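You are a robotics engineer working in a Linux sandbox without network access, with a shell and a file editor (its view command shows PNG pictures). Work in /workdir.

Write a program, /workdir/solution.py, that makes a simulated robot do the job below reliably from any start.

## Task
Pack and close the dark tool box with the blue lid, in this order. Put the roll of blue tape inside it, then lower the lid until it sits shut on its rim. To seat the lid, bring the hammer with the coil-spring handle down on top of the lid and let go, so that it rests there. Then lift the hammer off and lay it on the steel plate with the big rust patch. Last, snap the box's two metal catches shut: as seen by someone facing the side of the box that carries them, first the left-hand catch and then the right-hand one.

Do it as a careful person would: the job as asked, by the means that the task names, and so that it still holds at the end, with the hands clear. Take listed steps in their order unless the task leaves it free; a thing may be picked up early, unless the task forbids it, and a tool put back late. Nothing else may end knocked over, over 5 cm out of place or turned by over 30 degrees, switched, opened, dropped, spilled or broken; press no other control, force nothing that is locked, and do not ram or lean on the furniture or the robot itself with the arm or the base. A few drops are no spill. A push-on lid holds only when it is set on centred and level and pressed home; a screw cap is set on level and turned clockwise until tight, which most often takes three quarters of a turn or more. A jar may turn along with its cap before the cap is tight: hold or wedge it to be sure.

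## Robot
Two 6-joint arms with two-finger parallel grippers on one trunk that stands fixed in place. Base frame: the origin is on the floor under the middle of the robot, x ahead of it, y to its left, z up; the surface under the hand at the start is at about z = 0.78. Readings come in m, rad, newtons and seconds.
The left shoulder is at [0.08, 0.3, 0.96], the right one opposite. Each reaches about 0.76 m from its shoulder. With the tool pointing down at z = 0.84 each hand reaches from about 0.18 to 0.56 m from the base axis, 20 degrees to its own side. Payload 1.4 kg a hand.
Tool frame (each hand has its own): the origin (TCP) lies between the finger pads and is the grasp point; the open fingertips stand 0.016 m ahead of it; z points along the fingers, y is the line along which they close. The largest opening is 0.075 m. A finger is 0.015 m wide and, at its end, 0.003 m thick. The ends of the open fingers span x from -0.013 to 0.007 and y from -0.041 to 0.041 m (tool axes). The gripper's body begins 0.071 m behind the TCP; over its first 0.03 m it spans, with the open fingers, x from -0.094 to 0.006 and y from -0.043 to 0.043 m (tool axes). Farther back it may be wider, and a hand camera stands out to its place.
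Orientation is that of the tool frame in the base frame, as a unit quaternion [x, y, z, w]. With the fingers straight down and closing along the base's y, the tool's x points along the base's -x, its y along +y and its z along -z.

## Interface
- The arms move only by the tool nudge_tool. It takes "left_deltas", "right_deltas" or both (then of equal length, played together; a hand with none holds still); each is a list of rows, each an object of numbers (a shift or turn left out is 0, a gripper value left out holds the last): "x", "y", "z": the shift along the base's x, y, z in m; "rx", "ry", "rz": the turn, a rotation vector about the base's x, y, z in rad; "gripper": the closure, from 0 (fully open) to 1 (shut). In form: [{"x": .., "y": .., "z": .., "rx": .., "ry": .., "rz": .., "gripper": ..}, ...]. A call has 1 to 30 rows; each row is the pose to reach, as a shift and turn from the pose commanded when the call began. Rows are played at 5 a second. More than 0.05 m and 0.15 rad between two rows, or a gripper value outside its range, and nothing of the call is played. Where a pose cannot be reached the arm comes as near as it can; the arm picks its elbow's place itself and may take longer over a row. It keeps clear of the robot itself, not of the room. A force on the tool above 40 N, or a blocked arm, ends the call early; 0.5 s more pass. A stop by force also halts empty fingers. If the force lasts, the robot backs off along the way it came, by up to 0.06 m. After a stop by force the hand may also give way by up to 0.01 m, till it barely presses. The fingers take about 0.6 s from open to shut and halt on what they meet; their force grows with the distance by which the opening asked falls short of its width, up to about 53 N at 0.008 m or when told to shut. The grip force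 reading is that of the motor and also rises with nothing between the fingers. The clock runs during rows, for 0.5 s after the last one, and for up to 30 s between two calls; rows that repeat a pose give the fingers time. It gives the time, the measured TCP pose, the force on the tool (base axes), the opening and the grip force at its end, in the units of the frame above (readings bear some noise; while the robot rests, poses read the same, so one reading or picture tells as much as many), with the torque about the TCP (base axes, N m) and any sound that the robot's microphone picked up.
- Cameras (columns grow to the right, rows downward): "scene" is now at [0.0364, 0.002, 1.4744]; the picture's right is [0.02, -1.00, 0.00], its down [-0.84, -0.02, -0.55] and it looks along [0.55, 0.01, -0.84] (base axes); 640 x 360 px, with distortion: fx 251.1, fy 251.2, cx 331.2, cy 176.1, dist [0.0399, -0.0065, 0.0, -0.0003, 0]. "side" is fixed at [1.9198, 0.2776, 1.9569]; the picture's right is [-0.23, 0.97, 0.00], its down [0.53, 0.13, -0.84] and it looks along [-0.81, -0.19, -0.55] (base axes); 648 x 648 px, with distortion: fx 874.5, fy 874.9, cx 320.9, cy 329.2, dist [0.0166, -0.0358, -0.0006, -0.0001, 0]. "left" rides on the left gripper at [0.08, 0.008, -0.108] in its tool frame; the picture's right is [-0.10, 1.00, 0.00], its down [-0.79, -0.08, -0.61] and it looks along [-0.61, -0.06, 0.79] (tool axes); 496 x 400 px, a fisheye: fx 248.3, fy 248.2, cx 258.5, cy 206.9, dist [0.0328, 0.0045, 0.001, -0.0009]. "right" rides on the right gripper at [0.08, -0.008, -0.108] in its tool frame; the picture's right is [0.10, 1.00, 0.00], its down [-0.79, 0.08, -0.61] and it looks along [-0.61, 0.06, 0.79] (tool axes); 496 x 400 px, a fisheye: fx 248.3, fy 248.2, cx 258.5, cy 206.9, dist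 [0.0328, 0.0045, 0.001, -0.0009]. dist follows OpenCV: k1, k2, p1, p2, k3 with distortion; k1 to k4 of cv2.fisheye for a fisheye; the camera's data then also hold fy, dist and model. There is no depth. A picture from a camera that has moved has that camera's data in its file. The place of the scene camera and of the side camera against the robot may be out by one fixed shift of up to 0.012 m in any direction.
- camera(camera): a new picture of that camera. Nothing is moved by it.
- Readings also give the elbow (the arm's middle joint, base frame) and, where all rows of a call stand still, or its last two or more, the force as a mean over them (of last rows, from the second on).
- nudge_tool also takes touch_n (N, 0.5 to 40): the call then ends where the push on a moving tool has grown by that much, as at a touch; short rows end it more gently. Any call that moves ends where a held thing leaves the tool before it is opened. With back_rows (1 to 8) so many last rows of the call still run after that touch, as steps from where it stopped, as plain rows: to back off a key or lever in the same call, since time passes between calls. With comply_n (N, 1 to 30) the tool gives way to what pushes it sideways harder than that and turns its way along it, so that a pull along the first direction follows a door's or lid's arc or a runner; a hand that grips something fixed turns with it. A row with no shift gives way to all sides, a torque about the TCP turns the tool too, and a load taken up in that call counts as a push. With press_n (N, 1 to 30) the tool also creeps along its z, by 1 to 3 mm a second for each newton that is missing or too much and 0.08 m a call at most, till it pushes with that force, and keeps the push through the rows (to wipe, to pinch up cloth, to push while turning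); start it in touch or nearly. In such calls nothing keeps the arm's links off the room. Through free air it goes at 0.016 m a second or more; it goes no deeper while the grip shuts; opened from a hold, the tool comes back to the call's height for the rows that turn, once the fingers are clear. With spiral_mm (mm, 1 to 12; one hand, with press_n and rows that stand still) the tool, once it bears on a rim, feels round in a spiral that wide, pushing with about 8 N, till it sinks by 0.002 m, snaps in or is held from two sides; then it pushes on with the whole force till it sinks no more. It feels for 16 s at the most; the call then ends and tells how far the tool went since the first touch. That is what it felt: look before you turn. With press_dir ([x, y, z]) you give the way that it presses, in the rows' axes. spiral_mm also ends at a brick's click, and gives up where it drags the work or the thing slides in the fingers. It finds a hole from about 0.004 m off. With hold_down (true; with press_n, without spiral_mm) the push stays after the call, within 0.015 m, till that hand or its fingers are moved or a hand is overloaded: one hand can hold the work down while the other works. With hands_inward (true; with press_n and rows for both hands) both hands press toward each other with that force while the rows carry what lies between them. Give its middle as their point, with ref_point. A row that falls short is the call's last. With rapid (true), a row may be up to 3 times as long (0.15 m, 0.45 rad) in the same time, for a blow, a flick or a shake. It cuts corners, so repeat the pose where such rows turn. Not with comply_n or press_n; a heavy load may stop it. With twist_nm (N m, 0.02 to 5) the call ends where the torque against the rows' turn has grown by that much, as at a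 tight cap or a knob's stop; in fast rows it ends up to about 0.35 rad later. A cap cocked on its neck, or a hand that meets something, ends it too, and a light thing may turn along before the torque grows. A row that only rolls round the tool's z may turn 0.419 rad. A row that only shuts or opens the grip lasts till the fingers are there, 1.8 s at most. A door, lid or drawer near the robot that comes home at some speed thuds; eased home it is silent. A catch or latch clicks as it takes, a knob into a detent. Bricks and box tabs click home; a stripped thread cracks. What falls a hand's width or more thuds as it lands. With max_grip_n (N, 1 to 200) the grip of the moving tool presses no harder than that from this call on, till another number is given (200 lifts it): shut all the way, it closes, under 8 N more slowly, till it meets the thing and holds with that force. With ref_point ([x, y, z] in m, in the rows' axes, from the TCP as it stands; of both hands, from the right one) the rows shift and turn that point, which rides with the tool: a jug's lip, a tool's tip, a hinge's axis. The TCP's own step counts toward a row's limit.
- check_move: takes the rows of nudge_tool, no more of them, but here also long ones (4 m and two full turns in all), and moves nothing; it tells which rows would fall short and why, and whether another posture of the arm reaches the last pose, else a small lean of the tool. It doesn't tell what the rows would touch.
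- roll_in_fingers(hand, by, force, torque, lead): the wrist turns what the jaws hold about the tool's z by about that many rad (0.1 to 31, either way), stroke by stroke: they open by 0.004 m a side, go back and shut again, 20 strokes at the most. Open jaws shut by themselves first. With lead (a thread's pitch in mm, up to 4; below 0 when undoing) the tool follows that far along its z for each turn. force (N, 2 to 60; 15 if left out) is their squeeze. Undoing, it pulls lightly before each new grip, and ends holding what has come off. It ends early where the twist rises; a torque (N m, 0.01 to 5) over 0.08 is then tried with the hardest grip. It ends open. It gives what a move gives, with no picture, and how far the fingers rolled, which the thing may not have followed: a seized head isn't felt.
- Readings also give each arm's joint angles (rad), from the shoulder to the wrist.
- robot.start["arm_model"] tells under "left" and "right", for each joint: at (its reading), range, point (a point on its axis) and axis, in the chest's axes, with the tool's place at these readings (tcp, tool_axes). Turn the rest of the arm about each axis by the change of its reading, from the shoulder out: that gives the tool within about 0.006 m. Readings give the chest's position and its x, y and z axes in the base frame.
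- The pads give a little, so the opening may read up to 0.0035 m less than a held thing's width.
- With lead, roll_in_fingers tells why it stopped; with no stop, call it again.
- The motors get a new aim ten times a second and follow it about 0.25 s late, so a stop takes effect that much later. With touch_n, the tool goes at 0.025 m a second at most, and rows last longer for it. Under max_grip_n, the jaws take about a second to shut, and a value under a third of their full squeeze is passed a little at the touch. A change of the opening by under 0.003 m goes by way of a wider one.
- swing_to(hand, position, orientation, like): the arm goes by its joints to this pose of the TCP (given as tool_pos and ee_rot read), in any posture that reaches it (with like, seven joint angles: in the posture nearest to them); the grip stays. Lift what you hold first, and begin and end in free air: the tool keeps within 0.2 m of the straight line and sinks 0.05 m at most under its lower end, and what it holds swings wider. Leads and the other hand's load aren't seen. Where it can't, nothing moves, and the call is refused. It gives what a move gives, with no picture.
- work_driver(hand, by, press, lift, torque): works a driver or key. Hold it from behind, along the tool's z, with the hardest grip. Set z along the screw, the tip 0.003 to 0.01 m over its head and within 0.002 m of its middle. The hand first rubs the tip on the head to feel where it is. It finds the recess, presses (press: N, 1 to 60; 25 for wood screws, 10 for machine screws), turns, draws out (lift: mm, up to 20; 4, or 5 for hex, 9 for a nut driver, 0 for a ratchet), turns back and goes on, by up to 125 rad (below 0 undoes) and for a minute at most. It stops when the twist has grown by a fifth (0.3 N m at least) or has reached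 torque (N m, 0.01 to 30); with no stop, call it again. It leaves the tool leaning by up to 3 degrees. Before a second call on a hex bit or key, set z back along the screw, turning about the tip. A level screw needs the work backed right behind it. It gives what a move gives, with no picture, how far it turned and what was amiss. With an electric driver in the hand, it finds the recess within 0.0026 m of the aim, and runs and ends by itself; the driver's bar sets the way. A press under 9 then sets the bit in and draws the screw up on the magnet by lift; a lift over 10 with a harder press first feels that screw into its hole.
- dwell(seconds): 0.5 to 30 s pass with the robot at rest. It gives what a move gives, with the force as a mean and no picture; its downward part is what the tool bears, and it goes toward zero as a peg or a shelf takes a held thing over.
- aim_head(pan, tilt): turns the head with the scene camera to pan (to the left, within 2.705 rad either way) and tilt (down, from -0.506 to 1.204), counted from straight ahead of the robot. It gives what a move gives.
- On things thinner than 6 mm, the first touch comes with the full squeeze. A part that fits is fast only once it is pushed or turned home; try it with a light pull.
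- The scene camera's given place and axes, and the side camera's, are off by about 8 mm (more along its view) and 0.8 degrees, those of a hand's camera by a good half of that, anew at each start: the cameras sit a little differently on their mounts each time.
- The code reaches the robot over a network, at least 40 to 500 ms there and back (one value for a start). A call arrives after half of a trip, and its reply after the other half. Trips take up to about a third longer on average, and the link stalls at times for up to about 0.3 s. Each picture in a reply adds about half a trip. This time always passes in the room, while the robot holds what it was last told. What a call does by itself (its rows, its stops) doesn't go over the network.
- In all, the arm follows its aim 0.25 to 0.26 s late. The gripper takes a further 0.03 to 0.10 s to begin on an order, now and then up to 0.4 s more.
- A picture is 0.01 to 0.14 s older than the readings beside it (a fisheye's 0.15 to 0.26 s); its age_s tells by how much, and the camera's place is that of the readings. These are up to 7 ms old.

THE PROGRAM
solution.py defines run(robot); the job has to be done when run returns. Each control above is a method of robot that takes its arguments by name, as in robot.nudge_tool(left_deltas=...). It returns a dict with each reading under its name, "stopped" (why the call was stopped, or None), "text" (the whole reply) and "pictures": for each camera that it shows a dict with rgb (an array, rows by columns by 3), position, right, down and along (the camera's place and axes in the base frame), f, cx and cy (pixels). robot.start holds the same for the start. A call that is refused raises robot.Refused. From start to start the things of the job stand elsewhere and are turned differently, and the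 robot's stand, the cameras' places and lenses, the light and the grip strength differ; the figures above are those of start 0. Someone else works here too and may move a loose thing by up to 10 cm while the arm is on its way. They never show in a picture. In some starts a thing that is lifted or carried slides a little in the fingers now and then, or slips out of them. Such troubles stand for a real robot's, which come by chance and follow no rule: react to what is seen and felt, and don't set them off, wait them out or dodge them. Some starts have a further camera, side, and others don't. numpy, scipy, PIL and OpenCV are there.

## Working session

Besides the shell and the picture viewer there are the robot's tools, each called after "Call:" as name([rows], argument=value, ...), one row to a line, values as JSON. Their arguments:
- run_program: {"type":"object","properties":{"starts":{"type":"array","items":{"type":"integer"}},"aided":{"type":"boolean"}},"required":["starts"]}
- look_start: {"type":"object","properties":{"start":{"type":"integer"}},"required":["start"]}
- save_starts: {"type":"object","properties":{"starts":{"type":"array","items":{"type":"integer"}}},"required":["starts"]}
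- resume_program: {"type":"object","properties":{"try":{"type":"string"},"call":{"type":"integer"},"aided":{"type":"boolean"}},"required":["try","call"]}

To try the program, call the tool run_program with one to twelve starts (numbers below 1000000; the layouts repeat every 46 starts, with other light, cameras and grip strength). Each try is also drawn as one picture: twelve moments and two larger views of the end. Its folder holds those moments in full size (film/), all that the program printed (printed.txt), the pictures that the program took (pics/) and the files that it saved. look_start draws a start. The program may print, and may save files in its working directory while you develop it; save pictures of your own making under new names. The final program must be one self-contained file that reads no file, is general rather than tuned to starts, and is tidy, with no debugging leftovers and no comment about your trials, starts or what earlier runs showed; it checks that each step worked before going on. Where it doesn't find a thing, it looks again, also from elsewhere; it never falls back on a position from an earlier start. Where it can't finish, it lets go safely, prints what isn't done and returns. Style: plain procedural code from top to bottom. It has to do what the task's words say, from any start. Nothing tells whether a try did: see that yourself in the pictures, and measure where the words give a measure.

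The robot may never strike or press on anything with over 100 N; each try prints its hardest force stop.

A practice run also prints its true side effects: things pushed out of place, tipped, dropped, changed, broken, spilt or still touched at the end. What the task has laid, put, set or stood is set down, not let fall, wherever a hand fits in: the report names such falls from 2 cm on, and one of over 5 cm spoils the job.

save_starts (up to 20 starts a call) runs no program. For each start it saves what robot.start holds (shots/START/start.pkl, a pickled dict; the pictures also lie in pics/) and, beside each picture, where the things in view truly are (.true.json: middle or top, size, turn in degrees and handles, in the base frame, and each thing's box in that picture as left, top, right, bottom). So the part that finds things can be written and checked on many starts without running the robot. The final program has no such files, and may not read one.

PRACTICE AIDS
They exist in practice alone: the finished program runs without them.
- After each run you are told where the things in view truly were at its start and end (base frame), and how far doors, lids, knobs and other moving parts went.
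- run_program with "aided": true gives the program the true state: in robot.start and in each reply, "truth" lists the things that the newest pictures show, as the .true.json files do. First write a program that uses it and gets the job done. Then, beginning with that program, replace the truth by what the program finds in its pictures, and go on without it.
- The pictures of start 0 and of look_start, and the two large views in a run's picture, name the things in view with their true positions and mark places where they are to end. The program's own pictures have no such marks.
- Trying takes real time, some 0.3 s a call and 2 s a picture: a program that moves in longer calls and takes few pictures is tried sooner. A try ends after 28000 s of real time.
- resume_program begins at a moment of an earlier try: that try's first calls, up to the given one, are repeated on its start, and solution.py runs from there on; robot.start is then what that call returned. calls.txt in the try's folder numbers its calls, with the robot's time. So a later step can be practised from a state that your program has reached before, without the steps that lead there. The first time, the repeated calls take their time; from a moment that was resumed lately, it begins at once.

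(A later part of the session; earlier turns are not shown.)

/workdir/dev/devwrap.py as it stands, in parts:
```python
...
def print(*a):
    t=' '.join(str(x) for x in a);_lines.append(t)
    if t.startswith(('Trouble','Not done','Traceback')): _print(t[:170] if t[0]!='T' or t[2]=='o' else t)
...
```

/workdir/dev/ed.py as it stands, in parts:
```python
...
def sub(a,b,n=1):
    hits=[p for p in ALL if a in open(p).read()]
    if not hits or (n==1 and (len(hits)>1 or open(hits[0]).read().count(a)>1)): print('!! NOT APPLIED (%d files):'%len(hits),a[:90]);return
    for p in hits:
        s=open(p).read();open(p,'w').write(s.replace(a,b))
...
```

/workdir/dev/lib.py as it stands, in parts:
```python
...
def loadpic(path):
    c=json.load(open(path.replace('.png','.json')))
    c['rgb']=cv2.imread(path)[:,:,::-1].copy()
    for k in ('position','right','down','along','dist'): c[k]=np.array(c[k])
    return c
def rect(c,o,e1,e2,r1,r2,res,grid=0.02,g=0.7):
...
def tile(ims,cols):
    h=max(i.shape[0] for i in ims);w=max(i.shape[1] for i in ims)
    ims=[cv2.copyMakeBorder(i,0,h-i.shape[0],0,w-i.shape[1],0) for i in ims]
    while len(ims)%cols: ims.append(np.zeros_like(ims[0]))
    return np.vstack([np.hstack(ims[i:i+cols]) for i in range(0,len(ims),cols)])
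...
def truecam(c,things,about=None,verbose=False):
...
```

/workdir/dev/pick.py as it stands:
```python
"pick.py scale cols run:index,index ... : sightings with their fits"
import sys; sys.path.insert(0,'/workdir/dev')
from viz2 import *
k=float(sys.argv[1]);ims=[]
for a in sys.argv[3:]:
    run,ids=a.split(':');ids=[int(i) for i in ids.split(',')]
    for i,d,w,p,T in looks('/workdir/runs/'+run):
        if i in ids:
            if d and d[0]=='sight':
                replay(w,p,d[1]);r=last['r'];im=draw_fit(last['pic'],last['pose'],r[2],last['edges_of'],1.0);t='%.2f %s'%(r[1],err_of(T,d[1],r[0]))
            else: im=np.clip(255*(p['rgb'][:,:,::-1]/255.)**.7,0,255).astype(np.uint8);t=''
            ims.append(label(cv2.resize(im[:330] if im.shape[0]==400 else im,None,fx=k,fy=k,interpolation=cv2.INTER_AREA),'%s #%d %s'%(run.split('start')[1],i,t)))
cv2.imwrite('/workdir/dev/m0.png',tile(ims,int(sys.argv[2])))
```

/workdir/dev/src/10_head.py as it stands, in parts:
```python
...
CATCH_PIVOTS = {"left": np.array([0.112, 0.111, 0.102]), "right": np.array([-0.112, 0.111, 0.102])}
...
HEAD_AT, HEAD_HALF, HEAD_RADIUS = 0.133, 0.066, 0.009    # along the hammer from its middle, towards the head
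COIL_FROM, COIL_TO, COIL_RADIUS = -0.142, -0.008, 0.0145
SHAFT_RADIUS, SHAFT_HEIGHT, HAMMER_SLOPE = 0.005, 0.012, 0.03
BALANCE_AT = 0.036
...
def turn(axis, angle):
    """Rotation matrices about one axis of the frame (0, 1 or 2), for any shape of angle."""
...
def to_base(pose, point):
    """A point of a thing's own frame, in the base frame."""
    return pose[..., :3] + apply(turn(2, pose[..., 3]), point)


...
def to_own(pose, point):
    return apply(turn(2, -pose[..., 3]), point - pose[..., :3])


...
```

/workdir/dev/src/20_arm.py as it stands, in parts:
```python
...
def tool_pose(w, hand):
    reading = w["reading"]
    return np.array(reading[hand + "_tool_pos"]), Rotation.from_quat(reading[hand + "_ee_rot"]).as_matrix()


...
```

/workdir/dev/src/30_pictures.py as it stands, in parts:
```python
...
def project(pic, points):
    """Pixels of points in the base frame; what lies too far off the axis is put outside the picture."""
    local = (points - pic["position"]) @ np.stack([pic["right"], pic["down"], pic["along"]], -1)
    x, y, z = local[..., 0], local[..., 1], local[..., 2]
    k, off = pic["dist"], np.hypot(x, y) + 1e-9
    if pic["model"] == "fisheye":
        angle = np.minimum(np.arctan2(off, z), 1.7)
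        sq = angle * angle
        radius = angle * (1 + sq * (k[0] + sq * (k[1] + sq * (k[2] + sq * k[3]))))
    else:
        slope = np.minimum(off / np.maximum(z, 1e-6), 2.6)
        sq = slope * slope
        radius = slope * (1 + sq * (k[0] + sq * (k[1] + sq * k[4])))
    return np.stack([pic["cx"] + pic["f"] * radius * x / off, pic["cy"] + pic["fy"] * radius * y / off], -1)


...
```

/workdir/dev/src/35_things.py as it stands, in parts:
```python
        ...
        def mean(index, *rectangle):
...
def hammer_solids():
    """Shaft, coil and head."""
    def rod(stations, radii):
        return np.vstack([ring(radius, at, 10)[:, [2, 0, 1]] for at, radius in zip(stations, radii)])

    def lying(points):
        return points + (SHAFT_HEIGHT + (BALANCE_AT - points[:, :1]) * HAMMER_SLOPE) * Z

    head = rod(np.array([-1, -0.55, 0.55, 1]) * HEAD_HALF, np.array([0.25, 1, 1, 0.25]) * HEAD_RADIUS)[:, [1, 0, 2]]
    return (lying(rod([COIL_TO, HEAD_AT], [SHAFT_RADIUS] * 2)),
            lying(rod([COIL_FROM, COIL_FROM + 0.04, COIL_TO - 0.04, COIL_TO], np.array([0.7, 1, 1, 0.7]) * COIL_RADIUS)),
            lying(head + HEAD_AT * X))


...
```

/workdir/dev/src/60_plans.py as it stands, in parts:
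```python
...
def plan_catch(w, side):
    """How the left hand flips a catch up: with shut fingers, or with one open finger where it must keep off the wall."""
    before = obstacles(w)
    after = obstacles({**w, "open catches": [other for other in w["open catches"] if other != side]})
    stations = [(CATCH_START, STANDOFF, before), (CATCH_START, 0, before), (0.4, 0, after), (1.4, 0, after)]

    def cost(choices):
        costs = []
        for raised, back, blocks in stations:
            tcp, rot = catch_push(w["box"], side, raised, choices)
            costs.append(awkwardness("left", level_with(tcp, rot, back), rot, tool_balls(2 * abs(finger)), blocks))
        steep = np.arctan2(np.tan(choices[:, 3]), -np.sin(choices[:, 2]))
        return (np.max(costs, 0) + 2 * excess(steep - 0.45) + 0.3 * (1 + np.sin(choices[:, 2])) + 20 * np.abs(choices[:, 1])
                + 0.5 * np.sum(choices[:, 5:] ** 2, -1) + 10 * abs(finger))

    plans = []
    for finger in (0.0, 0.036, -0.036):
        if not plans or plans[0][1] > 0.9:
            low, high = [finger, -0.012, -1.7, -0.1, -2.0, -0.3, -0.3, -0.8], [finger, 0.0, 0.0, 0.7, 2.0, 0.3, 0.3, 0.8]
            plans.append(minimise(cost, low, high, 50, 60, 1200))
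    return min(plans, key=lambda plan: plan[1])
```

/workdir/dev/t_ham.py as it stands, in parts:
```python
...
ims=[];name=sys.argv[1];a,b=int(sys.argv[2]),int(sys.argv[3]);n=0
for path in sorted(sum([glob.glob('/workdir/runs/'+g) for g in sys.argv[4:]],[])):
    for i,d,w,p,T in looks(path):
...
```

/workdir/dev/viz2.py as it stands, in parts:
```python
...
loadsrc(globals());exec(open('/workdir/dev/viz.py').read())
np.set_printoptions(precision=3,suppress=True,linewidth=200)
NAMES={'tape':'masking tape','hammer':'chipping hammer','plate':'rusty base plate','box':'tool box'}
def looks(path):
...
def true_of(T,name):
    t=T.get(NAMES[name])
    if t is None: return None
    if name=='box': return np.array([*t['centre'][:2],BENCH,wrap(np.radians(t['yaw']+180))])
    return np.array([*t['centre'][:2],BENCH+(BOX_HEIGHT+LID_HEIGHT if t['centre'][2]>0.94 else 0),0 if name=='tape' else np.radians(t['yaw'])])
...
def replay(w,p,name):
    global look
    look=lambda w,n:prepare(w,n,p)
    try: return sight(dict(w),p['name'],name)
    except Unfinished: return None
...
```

```bash
cd /workdir; cat > dev/t_cal.py <<'E'
import sys; sys.path.insert(0,'/workdir/dev')
from viz2 import *
ims=[]
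for s in range(46):
    p=loadpic(f'/workdir/shots/{s}/pics/000_left.png');th=json.load(open(f'/workdir/shots/{s}/pics/000_left.true.json'))['things']
    t=[t for t in th if t['name']=='chipping hammer']
    if not t or np.hypot(t[0]['centre'][0]-0.39,t[0]['centre'][1]-0.3)>0.09: continue
    t=t[0];r=truecam(p,th)
    if r is None: continue
    print(s,t['size'],t['centre'],t['tilt'],r[1],r[2],r[3])
    y=np.radians(t['yaw']);o=np.array(t['centre']);o[2]=0.792
    im=rect(r[0],o,[np.cos(y),np.sin(y),0],[-np.sin(y),np.cos(y),0],(-0.16,0.16),(-0.022,0.022),0.00025,grid=0,g=0.6)
    for yy in (-0.005,0.005,-0.0145,0.0145):
        for x in np.arange(-0.16,0.16,0.004): cv2.circle(im,(int((x+0.16)/0.00025),int((0.022-yy)/0.00025)),1,(0,255,0),-1)
    for x in (-0.142,-0.008,0.133): cv2.line(im,(int((x+0.16)/0.00025),0),(int((x+0.16)/0.00025),240),(0,255,255),1)
    ims.append(im)
cv2.imwrite('/workdir/dev/m0.png',tile(ims[:5],1))
E
python3 dev/t_cal.py
```

```text
1 [0.284, 0.132, 0.029] [0.42, 0.288, 0.794] 2 [-0.025 -0.002 -0.01   0.013 -0.091 -0.004] 6.283126350794191 8
2 [0.284, 0.132, 0.029] [0.457, 0.253, 0.794] 2 [-0.013 -0.019  0.006  0.032 -0.001 -0.048] 6.625351647584225 9
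6 [0.284, 0.132, 0.029] [0.47, 0.301, 0.794] 2 [-0.022 -0.006 -0.013 -0.022 -0.126  0.026] 7.446067488185008 8
10 [0.284, 0.132, 0.029] [0.394, 0.251, 0.794] 2 [-0.017 -0.032  0.008  0.039 -0.023  0.024] 8.283405805823335 7
15 [0.284, 0.132, 0.029] [0.449, 0.32, 0.794] 2 [-0.019  0.005 -0.007 -0.031 -0.122  0.006] 6.082975981613032 5
17 [0.284, 0.132, 0.029] [0.405, 0.224, 0.794] 2 [-0.026 -0.019 -0.009 -0.002 -0.099  0.009] 8.244214663787602 8
20 [0.284, 0.132, 0.029] [0.462, 0.261, 0.794] 2 [-0.012 -0.039 -0.004  0.011 -0.     0.064] 6.387726734594338 7
22 [0.284, 0.132, 0.029] [0.42, 0.245, 0.794] 2 [-0.025 -0.012 -0.002  0.059 -0.049 -0.003] 6.996698644740377 7
23 [0.284, 0.132, 0.029] [0.47, 0.292, 0.794] 2 [-0.009 -0.011 -0.001  0.02  -0.04  -0.024] 6.82121634575401 7
27 [0.284, 0.132, 0.029] [0.407, 0.265, 0.794] 2 [-0.028 -0.013 -0.005  0.008 -0.123 -0.009] 6.957239159533941 7
28 [0.284, 0.132, 0.029] [0.443, 0.37, 0.794] 2 [-0.003 -0.026  0.002  0.044 -0.028  0.073] 4.430352122024232 4
29 [0.284, 0.132, 0.029] [0.455, 0.354, 0.794] 2 [-0.008 -0.008  0.008  0.052 -0.053 -0.001] 7.20864559098078 6
```

View /workdir/dev/m0.png

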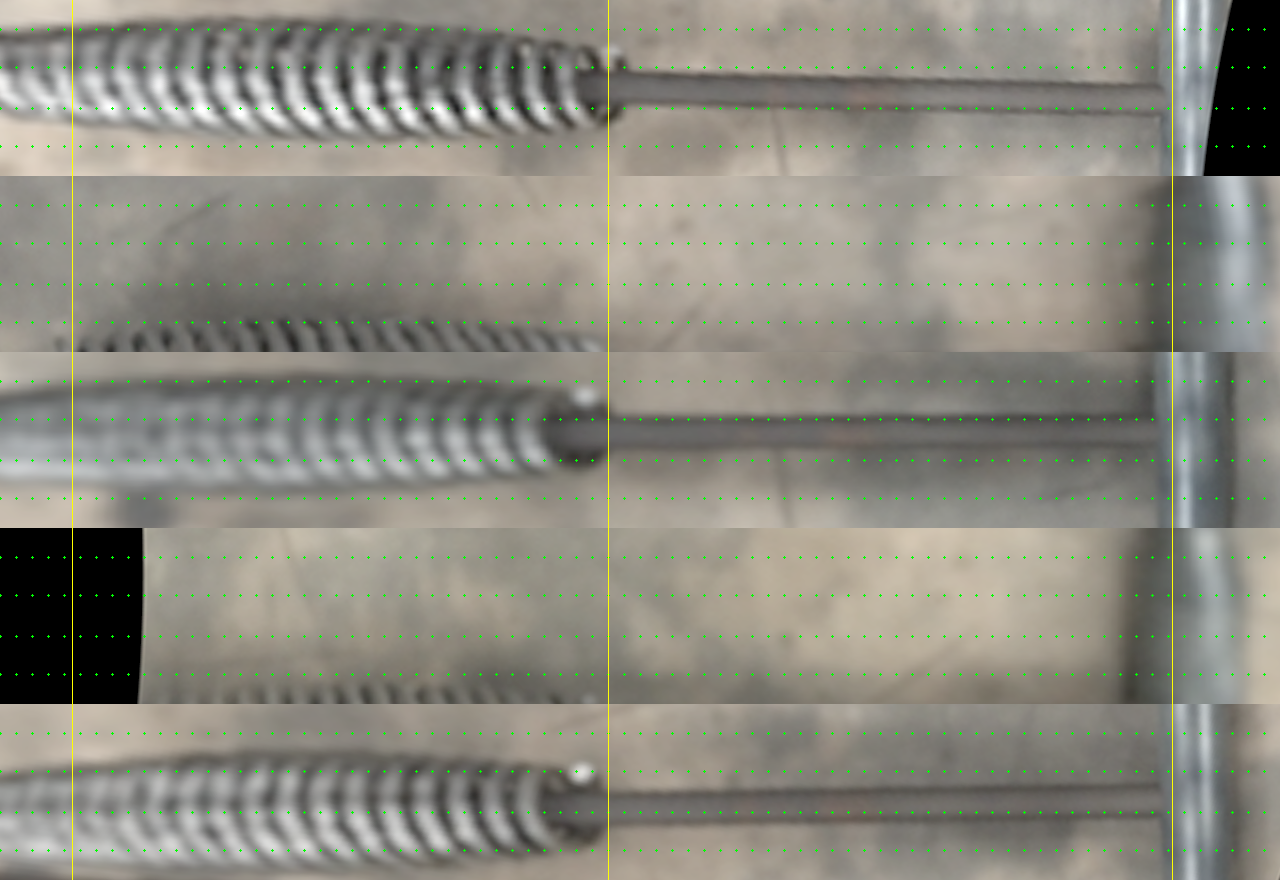

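```bash
cd /workdir; cat > /tmp/e.py <<'E'
exec(open('/workdir/dev/ed.py').read())
sub('SHAFT_RADIUS, SHAFT_HEIGHT, HAMMER_SLOPE = 0.005,','SHAFT_RADIUS, SHAFT_HEIGHT, HAMMER_SLOPE = 0.0042,')
sub('''    return (lying(rod([COIL_TO, HEAD_AT], [SHAFT_RADIUS] * 2)),
            lying(rod([COIL_FROM, COIL_FROM + 0.04, COIL_TO - 0.04, COIL_TO], np.array([0.7, 1, 1, 0.7]) * COIL_RADIUS)),
            lying(head + HEAD_AT * X))''','''    coil = rod(np.linspace(COIL_FROM, COIL_TO, 5), np.array([0.55, 0.9, 1, 0.9, 0.55]) * COIL_RADIUS)
    return lying(rod([COIL_TO, HEAD_AT], [SHAFT_RADIUS] * 2)), lying(coil), lying(head + HEAD_AT * X)''')
E
python3 /tmp/e.py; cat > dev/t_num.py <<'E'
import sys; sys.path.insert(0,'/workdir/dev')
from viz2 import *
E=[]
for path in sorted(sum([glob.glob('/workdir/runs/'+g) for g in sys.argv[1:]],[])):
    out=[]
    for i,d,w,p,T in looks(path):
        if d and d[0]=='sight' and d[1]=='hammer':
            t=true_of(T,'hammer')
            if t is None: continue
            w['hammer']=np.r_[t[:2],w['hammer'][2],t[3]]+np.random.default_rng(i).normal(0,1,4)*[.01,.01,0,.04]
            replay(w,p,d[1]);r=last['r'];e=to_own(np.r_[t[:2],w['hammer'][2],t[3]],to_base(r[0],0.04*X))*1000-[40,0,0]
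            side=np.sign((p['position']-tool_pose(w,p['name'])[0])@turn(2,t[3])[:,0]);E.append([*e,side])
            out.append('%d%s:%d,%d,%d'%(i,'h' if side>0 else 'c',*e))
    print(path[-7:],*out)
E=np.array(E)
for s in (1,-1): print(s,E[E[:,3]==s].mean(0),E[E[:,3]==s].std(0))
E
python3 dev/t_num.py '01[01]_*'
```

```text
start20 50c:-3,-5,4 52c:-8,-3,9 66c:3,0,-2 77h:-5,-2,-5 79h:0,-3,-3 94h:-15,-2,3
_start6 50h:-3,-3,-2 52h:6,-3,-4 68h:-29,-13,-9 90h:-21,-6,-2 92h:0,-7,-2 107h:-19,-8,-3
_start0 54c:0,-7,3 56c:8,-7,-6 70c:9,-2,-5 77h:-12,2,5 86h:-15,4,0 88h:-8,3,-2 99h:-5,4,1 101h:12,2,7
start16 52h:-1,4,2 54h:-3,3,0 71h:-2,7,4 80h:-3,-1,3 82h:-6,5,2 92h:-4,1,5 94h:-7,4,0 108h:-43,-2,-4
start19
_start2 53c:-5,-9,-3 55c:14,-10,-10 70c:-5,-4,1 77c:7,2,-9 79c:4,0,-6 94c:25,4,-14
start29 81c:-3,-10,-4 83c:-7,-9,-2 98c:5,0,-9 105c:23,4,-2 114c:17,4,1 116c:18,8,4 125c:9,2,5 127c:12,5,1
_start3 52h:10,-9,5 54h:-2,-4,-3 70h:0,-15,-3 77h:-3,3,-2 79h:-12,10,-3 102h:-16,4,-5 104h:-10,12,-2 127h:10,4,1 129h:5,6,0
start36 51h:-10,-9,9 53h:-9,-7,11 78h:-9,-9,11 80h:-8,-8,12 105h:-10,-8,10 107h:-13,-7,8
start40 53c:12,4,-3 55c:25,10,-2 70c:26,6,-17 77c:-4,-2,0 79c:1,-1,-1 91c:-14,0,6 93c:6,0,-6 104c:-13,-2,6 106c:-8,-2,4
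1 [-7.363 -1.397  1.204  1.   ] [10.748  6.819  5.56   0.   ]
-1 [ 5.423 -0.879 -2.032 -1.   ] [11.712  5.72   6.441  0.   ]
```

```bash
cd /workdir; cat > dev/t_moved.py <<'E'
import sys; sys.path.insert(0,'/workdir/dev')
from viz2 import *
name=sys.argv[1];E=[];rng=np.random.default_rng(1)
for path in sorted(sum([glob.glob('/workdir/runs/'+g) for g in sys.argv[2:]],[])):
    prev=-9
    for i,d,w,p,T in looks(path):
        if d and d[0]=='sight' and d[1]==name:
            first=i-prev>3;prev=i
            if not first: continue
            replay(w,p,name);good=last['r'];E.append([0,good[1],0,0])
            for k in range(3):
                a=rng.uniform(0,6.28);r=rng.uniform(0.03,0.1);w2=dict(w);w2[name]=np.r_[good[0][:2]+r*np.array([np.cos(a),np.sin(a)]),w[name][2],good[0][3]+rng.normal()*0.15*(name!='tape')]
                replay(w2,p,name);e=to_own(good[0],last['r'][0][:3]);E.append([r,last['r'][1],abs(e[0]),abs(e[1])])
E=np.array(E);g=E[:,0]==0;ok=~g&(E[:,2]<0.02)&(E[:,3]<(0.008 if name=='hammer' else 0.02));bad=~g&~ok
print('unmoved',np.sort(E[g,1]));print('refound',np.sort(E[ok,1]));print('wrong',np.sort(E[bad,1])[-25:],bad.sum())
B=E[bad];print((B[np.argsort(-B[:,1])][:8]*[1000,100,1000,1000]).astype(int).tolist())
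E
sed -i 's/precision=3,suppress=True,linewidth=200/precision=2,suppress=True,linewidth=250/' dev/viz2.py
export OMP_NUM_THREADS=1; python3 dev/t_moved.py hammer '01[01]_*' > /tmp/a.txt & (for n in tape plate; do python3 dev/t_moved.py $n '01[01]_*'; done; python3 dev/t_moved.py box '011_start[23]*') > /tmp/b.txt; wait; cat /tmp/a.txt /tmp/b.txt
```

```text
unmoved [0.58 0.64 0.73 0.74 0.75 0.76 0.77 0.77 0.78 0.82 0.83 0.83 0.83 0.83 0.84 0.85 0.86 0.86 0.86 0.88 0.88 0.88 0.89 0.89 0.89 0.89 0.9  0.9  0.91 0.91 0.93 0.93 0.93 0.94 0.94 0.95 0.95 0.96 0.97 0.97]
refound [0.52 0.58 0.67 0.69 0.7  0.73 0.73 0.74 0.74 0.75 0.75 0.75 0.75 0.77 0.78 0.79 0.79 0.79 0.79 0.81 0.82 0.83 0.85 0.85 0.87 0.87 0.87 0.88 0.88 0.88 0.88 0.88 0.88 0.89 0.89 0.89 0.91 0.91 0.91 0.92 0.92 0.93 0.96 0.96]
wrong [0.76 0.76 0.76 0.77 0.78 0.78 0.8  0.82 0.82 0.82 0.83 0.84 0.85 0.85 0.85 0.87 0.87 0.87 0.89 0.9  0.91 0.92 0.93 0.93 0.95] 76
[[55, 94, 28, 2], [49, 93, 20, 0], [91, 92, 48, 1], [52, 91, 22, 0], [90, 90, 9, 11], [82, 90, 47, 1], [33, 88, 40, 3], [66, 87, 4, 8]]
unmoved [0.64 0.97 0.99 1.   1.   1.   1.   1.   1.   1.   1.   1.   1.   1.   1.   1.   1.   1.   1.   1.  ]
refound [0.65 0.66 0.82 0.9  0.91 0.97 0.97 0.99 0.99 0.99 0.99 1.   1.   1.   1.   1.   1.   1.   1.   1.   1.   1.   1.   1.   1.   1.   1.   1.   1.   1.   1.   1.   1.   1.   1.   1.   1.   1.   1.   1.   1.   1.   1.   1.   1.   1.   1.   1.  ]
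wrong [0.11 0.12 0.12 0.12 0.12 0.13 0.15 0.16 0.17 0.21 0.24 0.26] 12
[[94, 25, 69, 72], [94, 24, 33, 89], [95, 21, 81, 61], [82, 17, 78, 34], [89, 16, 53, 66], [89, 15, 76, 59], [85, 12, 39, 77], [94, 12, 18, 85]]
unmoved [0.   0.   0.   0.9  0.97 0.98 0.98]
refound [0.94 0.94 0.96 1.   1.  ]
wrong [0.   0.   0.   0.   0.   0.36 0.39 0.43 0.44 0.47 0.49 0.51 0.54 0.54 0.57 0.97] 16
[[94, 97, 24, 1], [82, 57, 67, 4], [41, 53, 10, 31], [96, 53, 64, 4], [63, 51, 107, 42], [73, 49, 48, 26], [80, 47, 82, 17], [85, 43, 9, 67]]
unmoved [0.55 0.59 0.63 0.63 0.63 0.64 0.66 0.71 0.77 0.78 0.81 0.83 0.84 0.86 0.88 0.88 0.88 0.92 0.95 0.99 1.  ]
refound [0.33 0.55 0.55 0.64 0.64 0.64 0.66 0.66 0.69 0.73 0.76 0.78 0.79 0.79 0.8  0.82 0.84 0.84 0.85 0.86 0.87 0.87 0.87 0.88 0.88 0.88 0.92 0.93]
wrong [0.48 0.53 0.56 0.57 0.57 0.57 0.57 0.59 0.6  0.61 0.62 0.64 0.66 0.67 0.68 0.78 0.8  0.83 0.83 0.87 0.88 0.88 0.92 0.93 0.99] 35
[[52, 98, 25, 4], [46, 93, 24, 4], [55, 92, 47, 5], [85, 88, 26, 0], [61, 87, 35, 1], [40, 86, 13, 21], [39, 83, 26, 2], [94, 82, 45, 8]]
```

```bash
cd /workdir; python3 - <<'E'
import pickle
log=pickle.load(open('runs/011_start29/log.pkl','rb'))
for i in (16,25,53):
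    n,k,r=log[i];print(i,{a:b for a,b in k.items() if 'deltas' not in a});print(list(r.keys()) if i==16 else '');print(r['text'][:700] if i==16 else [ (a,r[a]) for a in r if 'mean' in a or a in('taken',)])
E
cat runs/011_start3/dev.txt | grep -B3 -A2 thud | cut -c1-150; cat runs/011_start40/dev.txt | grep -B3 -A2 thud | cut -c1-150; sed -n '/plan_catch/,$p' runs/011_start2/dev.txt | cut -c1-170
```

```text
16 {'press_n': 3, 'press_dir': [0, 0, -1]}
['stopped', 'text', 'time', 'left_tool_pos', 'left_ee_rot', 'left_contact_force', 'left_mean force', 'left_wrist_torque', 'left_width', 'left_finger_force', 'left_joint angles', 'left_elbow', 'right_tool_pos', 'right_ee_rot', 'right_contact_force', 'right_mean force', 'right_wrist_torque', 'right_width', 'right_finger_force', 'right_joint angles', 'right_elbow', "left joints allow a turn about the tool's z of", 'chest position', 'chest axes', 'head pan, tilt', 'truth', 'pictures']
time: 33.2
left_tool_pos: [0.3366, 0.1152, 0.7923]
left_ee_rot: [0.281, 0.941, -0.051, 0.18]
left_contact_force: [-1.9, 0.1, 6.9]
left_mean force: [-0.96, -0.25, 5.48]
left_wrist_torque: [-0.04, 0.12, 0.04]
left_width: 0.0498
left_finger_force: 0.0
left_joint angles: [0.592, 0.332, 0.0, 2.26, 0.171, 1.58, 0.009]
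left_elbow: [0.1488, 0.2402, 1.2095]
right_tool_pos: [0.2142, -0.5156, 1.0188]
right_ee_rot: [0.444, 0.87, -0.099, 0.191]
right_contact_force: [1.3, -1.5, 0.7]
right_mean force: [1.15, -1.27, 1.2]
right_wrist_torque: [0.01, 0.04, 0.0]
right_width: 0.0748
right_finger_force: 0.1
right_joint angles: [-0.949, -0.25, 0.0, 1.902, 1.054, 1.571, -0.007]
right_elbow: [0.0358, -0.2625, 1.2183
25 {'press_n': 7, 'press_dir': [0, 0, -1]}

[('left_mean force', [3.11, -1.53, 6.52]), ('right_mean force', [0.99, -1.09, 0.85])]
53 {'press_n': 7, 'press_dir': [0, 0, -1]}

[('left_mean force', [-0.72, -0.04, 3.81]), ('right_mean force', [0.37, -0.54, 0.29])]
   plan_lid 1s 0.18 [-0.045  0.639 -0.193 -0.001  0.039]
   #34 t67 sight right box [0.71] err [  0 -12 -10   0] lid 1.83
   #38 t75 shut right 0.023
   #41  thud
   #42 t89 press 5 moved [ 0.  0. -1.] z 0.9700 F [-0.8, -1.7, 7.3]
   #47 t97 find_box [0.76, 0.13, 0.13, 0.13, 0.13] err [-3  8  0  0] lid 0.00
   plan_lid 1s 1.09 [-0.044  0.802 -0.224  0.025  0.001]
   #35 t71 sight right box [0.59] err [2 3 1 0] lid 1.83
   #39 t79 shut right 0.0228
   #42  thud
   #43 t93 press 5 moved [ 0.  0. -0.] z 0.9822 F [6.7, -0.9, 5.9]
   #44  row 1 (row 1: the arm can't take that pose from this posture; short by 0.0 m and 0.087 rad)
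   plan_catch 2s 1.22 [ 0.    -0.012 -0.765  0.11   1.466  0.    -0.008  0.004]
   #96 t228 shut left 0.0
   #98 t235 sight left box [0.84] err [-8  3  2  0] lid 0.00
Trouble, trying to snap the left catch: the left catch hasn't taken
   plan_catch 1s 0.73 [ 0.    -0.01  -0.767  0.13   1.447 -0.032 -0.004  0.003]
   #113 t268 shut left 0.0
   #115 t274 sight left box [0.81] err [-8  3  1  0] lid 0.00
   #122  click
Done: snap the left catch
   plan_catch 1s 0.14 [ 0.     0.    -1.176  0.309 -1.571 -0.     0.    -0.   ]
   #126 t292 shut left 0.0
   #128 t299 sight left box [0.63] err [ 4 -8  1  0] lid 0.00
   #135  click
Done: snap the right catch
Done: draw the hands clear
```

```bash
cd /workdir; cat > dev/t_catch.py <<'E'
import sys; sys.path.insert(0,'/workdir/dev')
from viz2 import *
path='/workdir/runs/'+sys.argv[1];log=pickle.load(open(path+'/log.pkl','rb'));a,b=int(sys.argv[2]),int(sys.argv[3])
for i,d,w,p,T in looks(path):
    if i==a: box=replay(w,p,'box');print('box',box,'true',true_of(T,'box'))
side='left' if 'left' in w['open catches'] or len(sys.argv)<5 else sys.argv[4]
for i in range(a,b):
    n,k,r=log[i]
    if 'left_tool_pos' not in r: continue
    R=Rotation.from_quat(r['left_ee_rot']).as_matrix();tip=np.array(r['left_tool_pos'])+R@[-0.002,0,0.011]
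    print(i,n[:5],(1000*(to_own(box,tip)-CATCH_PIVOTS[side])).astype(int),'F',turn(2,-box[3])@r['left_contact_force'],r.get('heard',''),[str(v)[:80] for x,v in r.items() if 'short' in str(v) and x!='text'])
E
python3 dev/t_catch.py 011_start2 98 109 left;python3 dev/t_catch.py 011_start2 115 124 left; python3 dev/pick.py 1 3 011_start2:98,108,124
```

```text
box [ 0.64 -0.09  0.78 -0.21] true [ 0.64 -0.09  0.78 -0.21]
99 nudge [-43  50 -24] F [-1.07  0.69  1.2 ]  []
100 nudge [-11  19 -26] F [-16.31   2.09   4.8 ]  []
101 nudge [-13  28 -27] F [12.24 -1.23 -5.2 ]  []
102 nudge [-13  31   0] F [ 9.51 -0.9  -4.4 ]  []
103 nudge [-12  30   8] F [18.17 -0.25 -6.9 ]  []
104 nudge [-9 24 41] F [14.9   0.67 -6.  ]  []
105 nudge [-9 21 41] F [ 4.31  3.7  -2.5 ]  []
106 nudge [-7 13 40] F [-1.37  4.92 -1.  ]  []
107 nudge [-55  24  31] F [ 4.97 -0.76 -1.9 ]  []
108 nudge [-49  57  36] F [ 5.78 -0.69 -2.4 ]  []
box [ 0.63 -0.1   0.78 -0.23] true [ 0.64 -0.1   0.78 -0.23]
116 nudge [-42  51 -24] F [-8.68  1.58  3.1 ]  []
117 nudge [ -9  19 -25] F [-11.49   2.16   3.4 ]  []
118 nudge [-12  29 -31] F [14.48 -1.36 -7.4 ]  []
119 nudge [-9 32  4] F [ 1.74 -0.42 -2.7 ]  []
120 nudge [-8 29 25] F [ 4.    0.01 -2.6 ]  []
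121 nudge [-9 20 29] F [-12.67   1.06  -0.3 ]  []
122 nudge [-8 18 34] F [ 7.33  3.35 -2.3 ] click []
123 nudge [-45  53  38] F [ 8.91 -0.8  -2.8 ]  []
```

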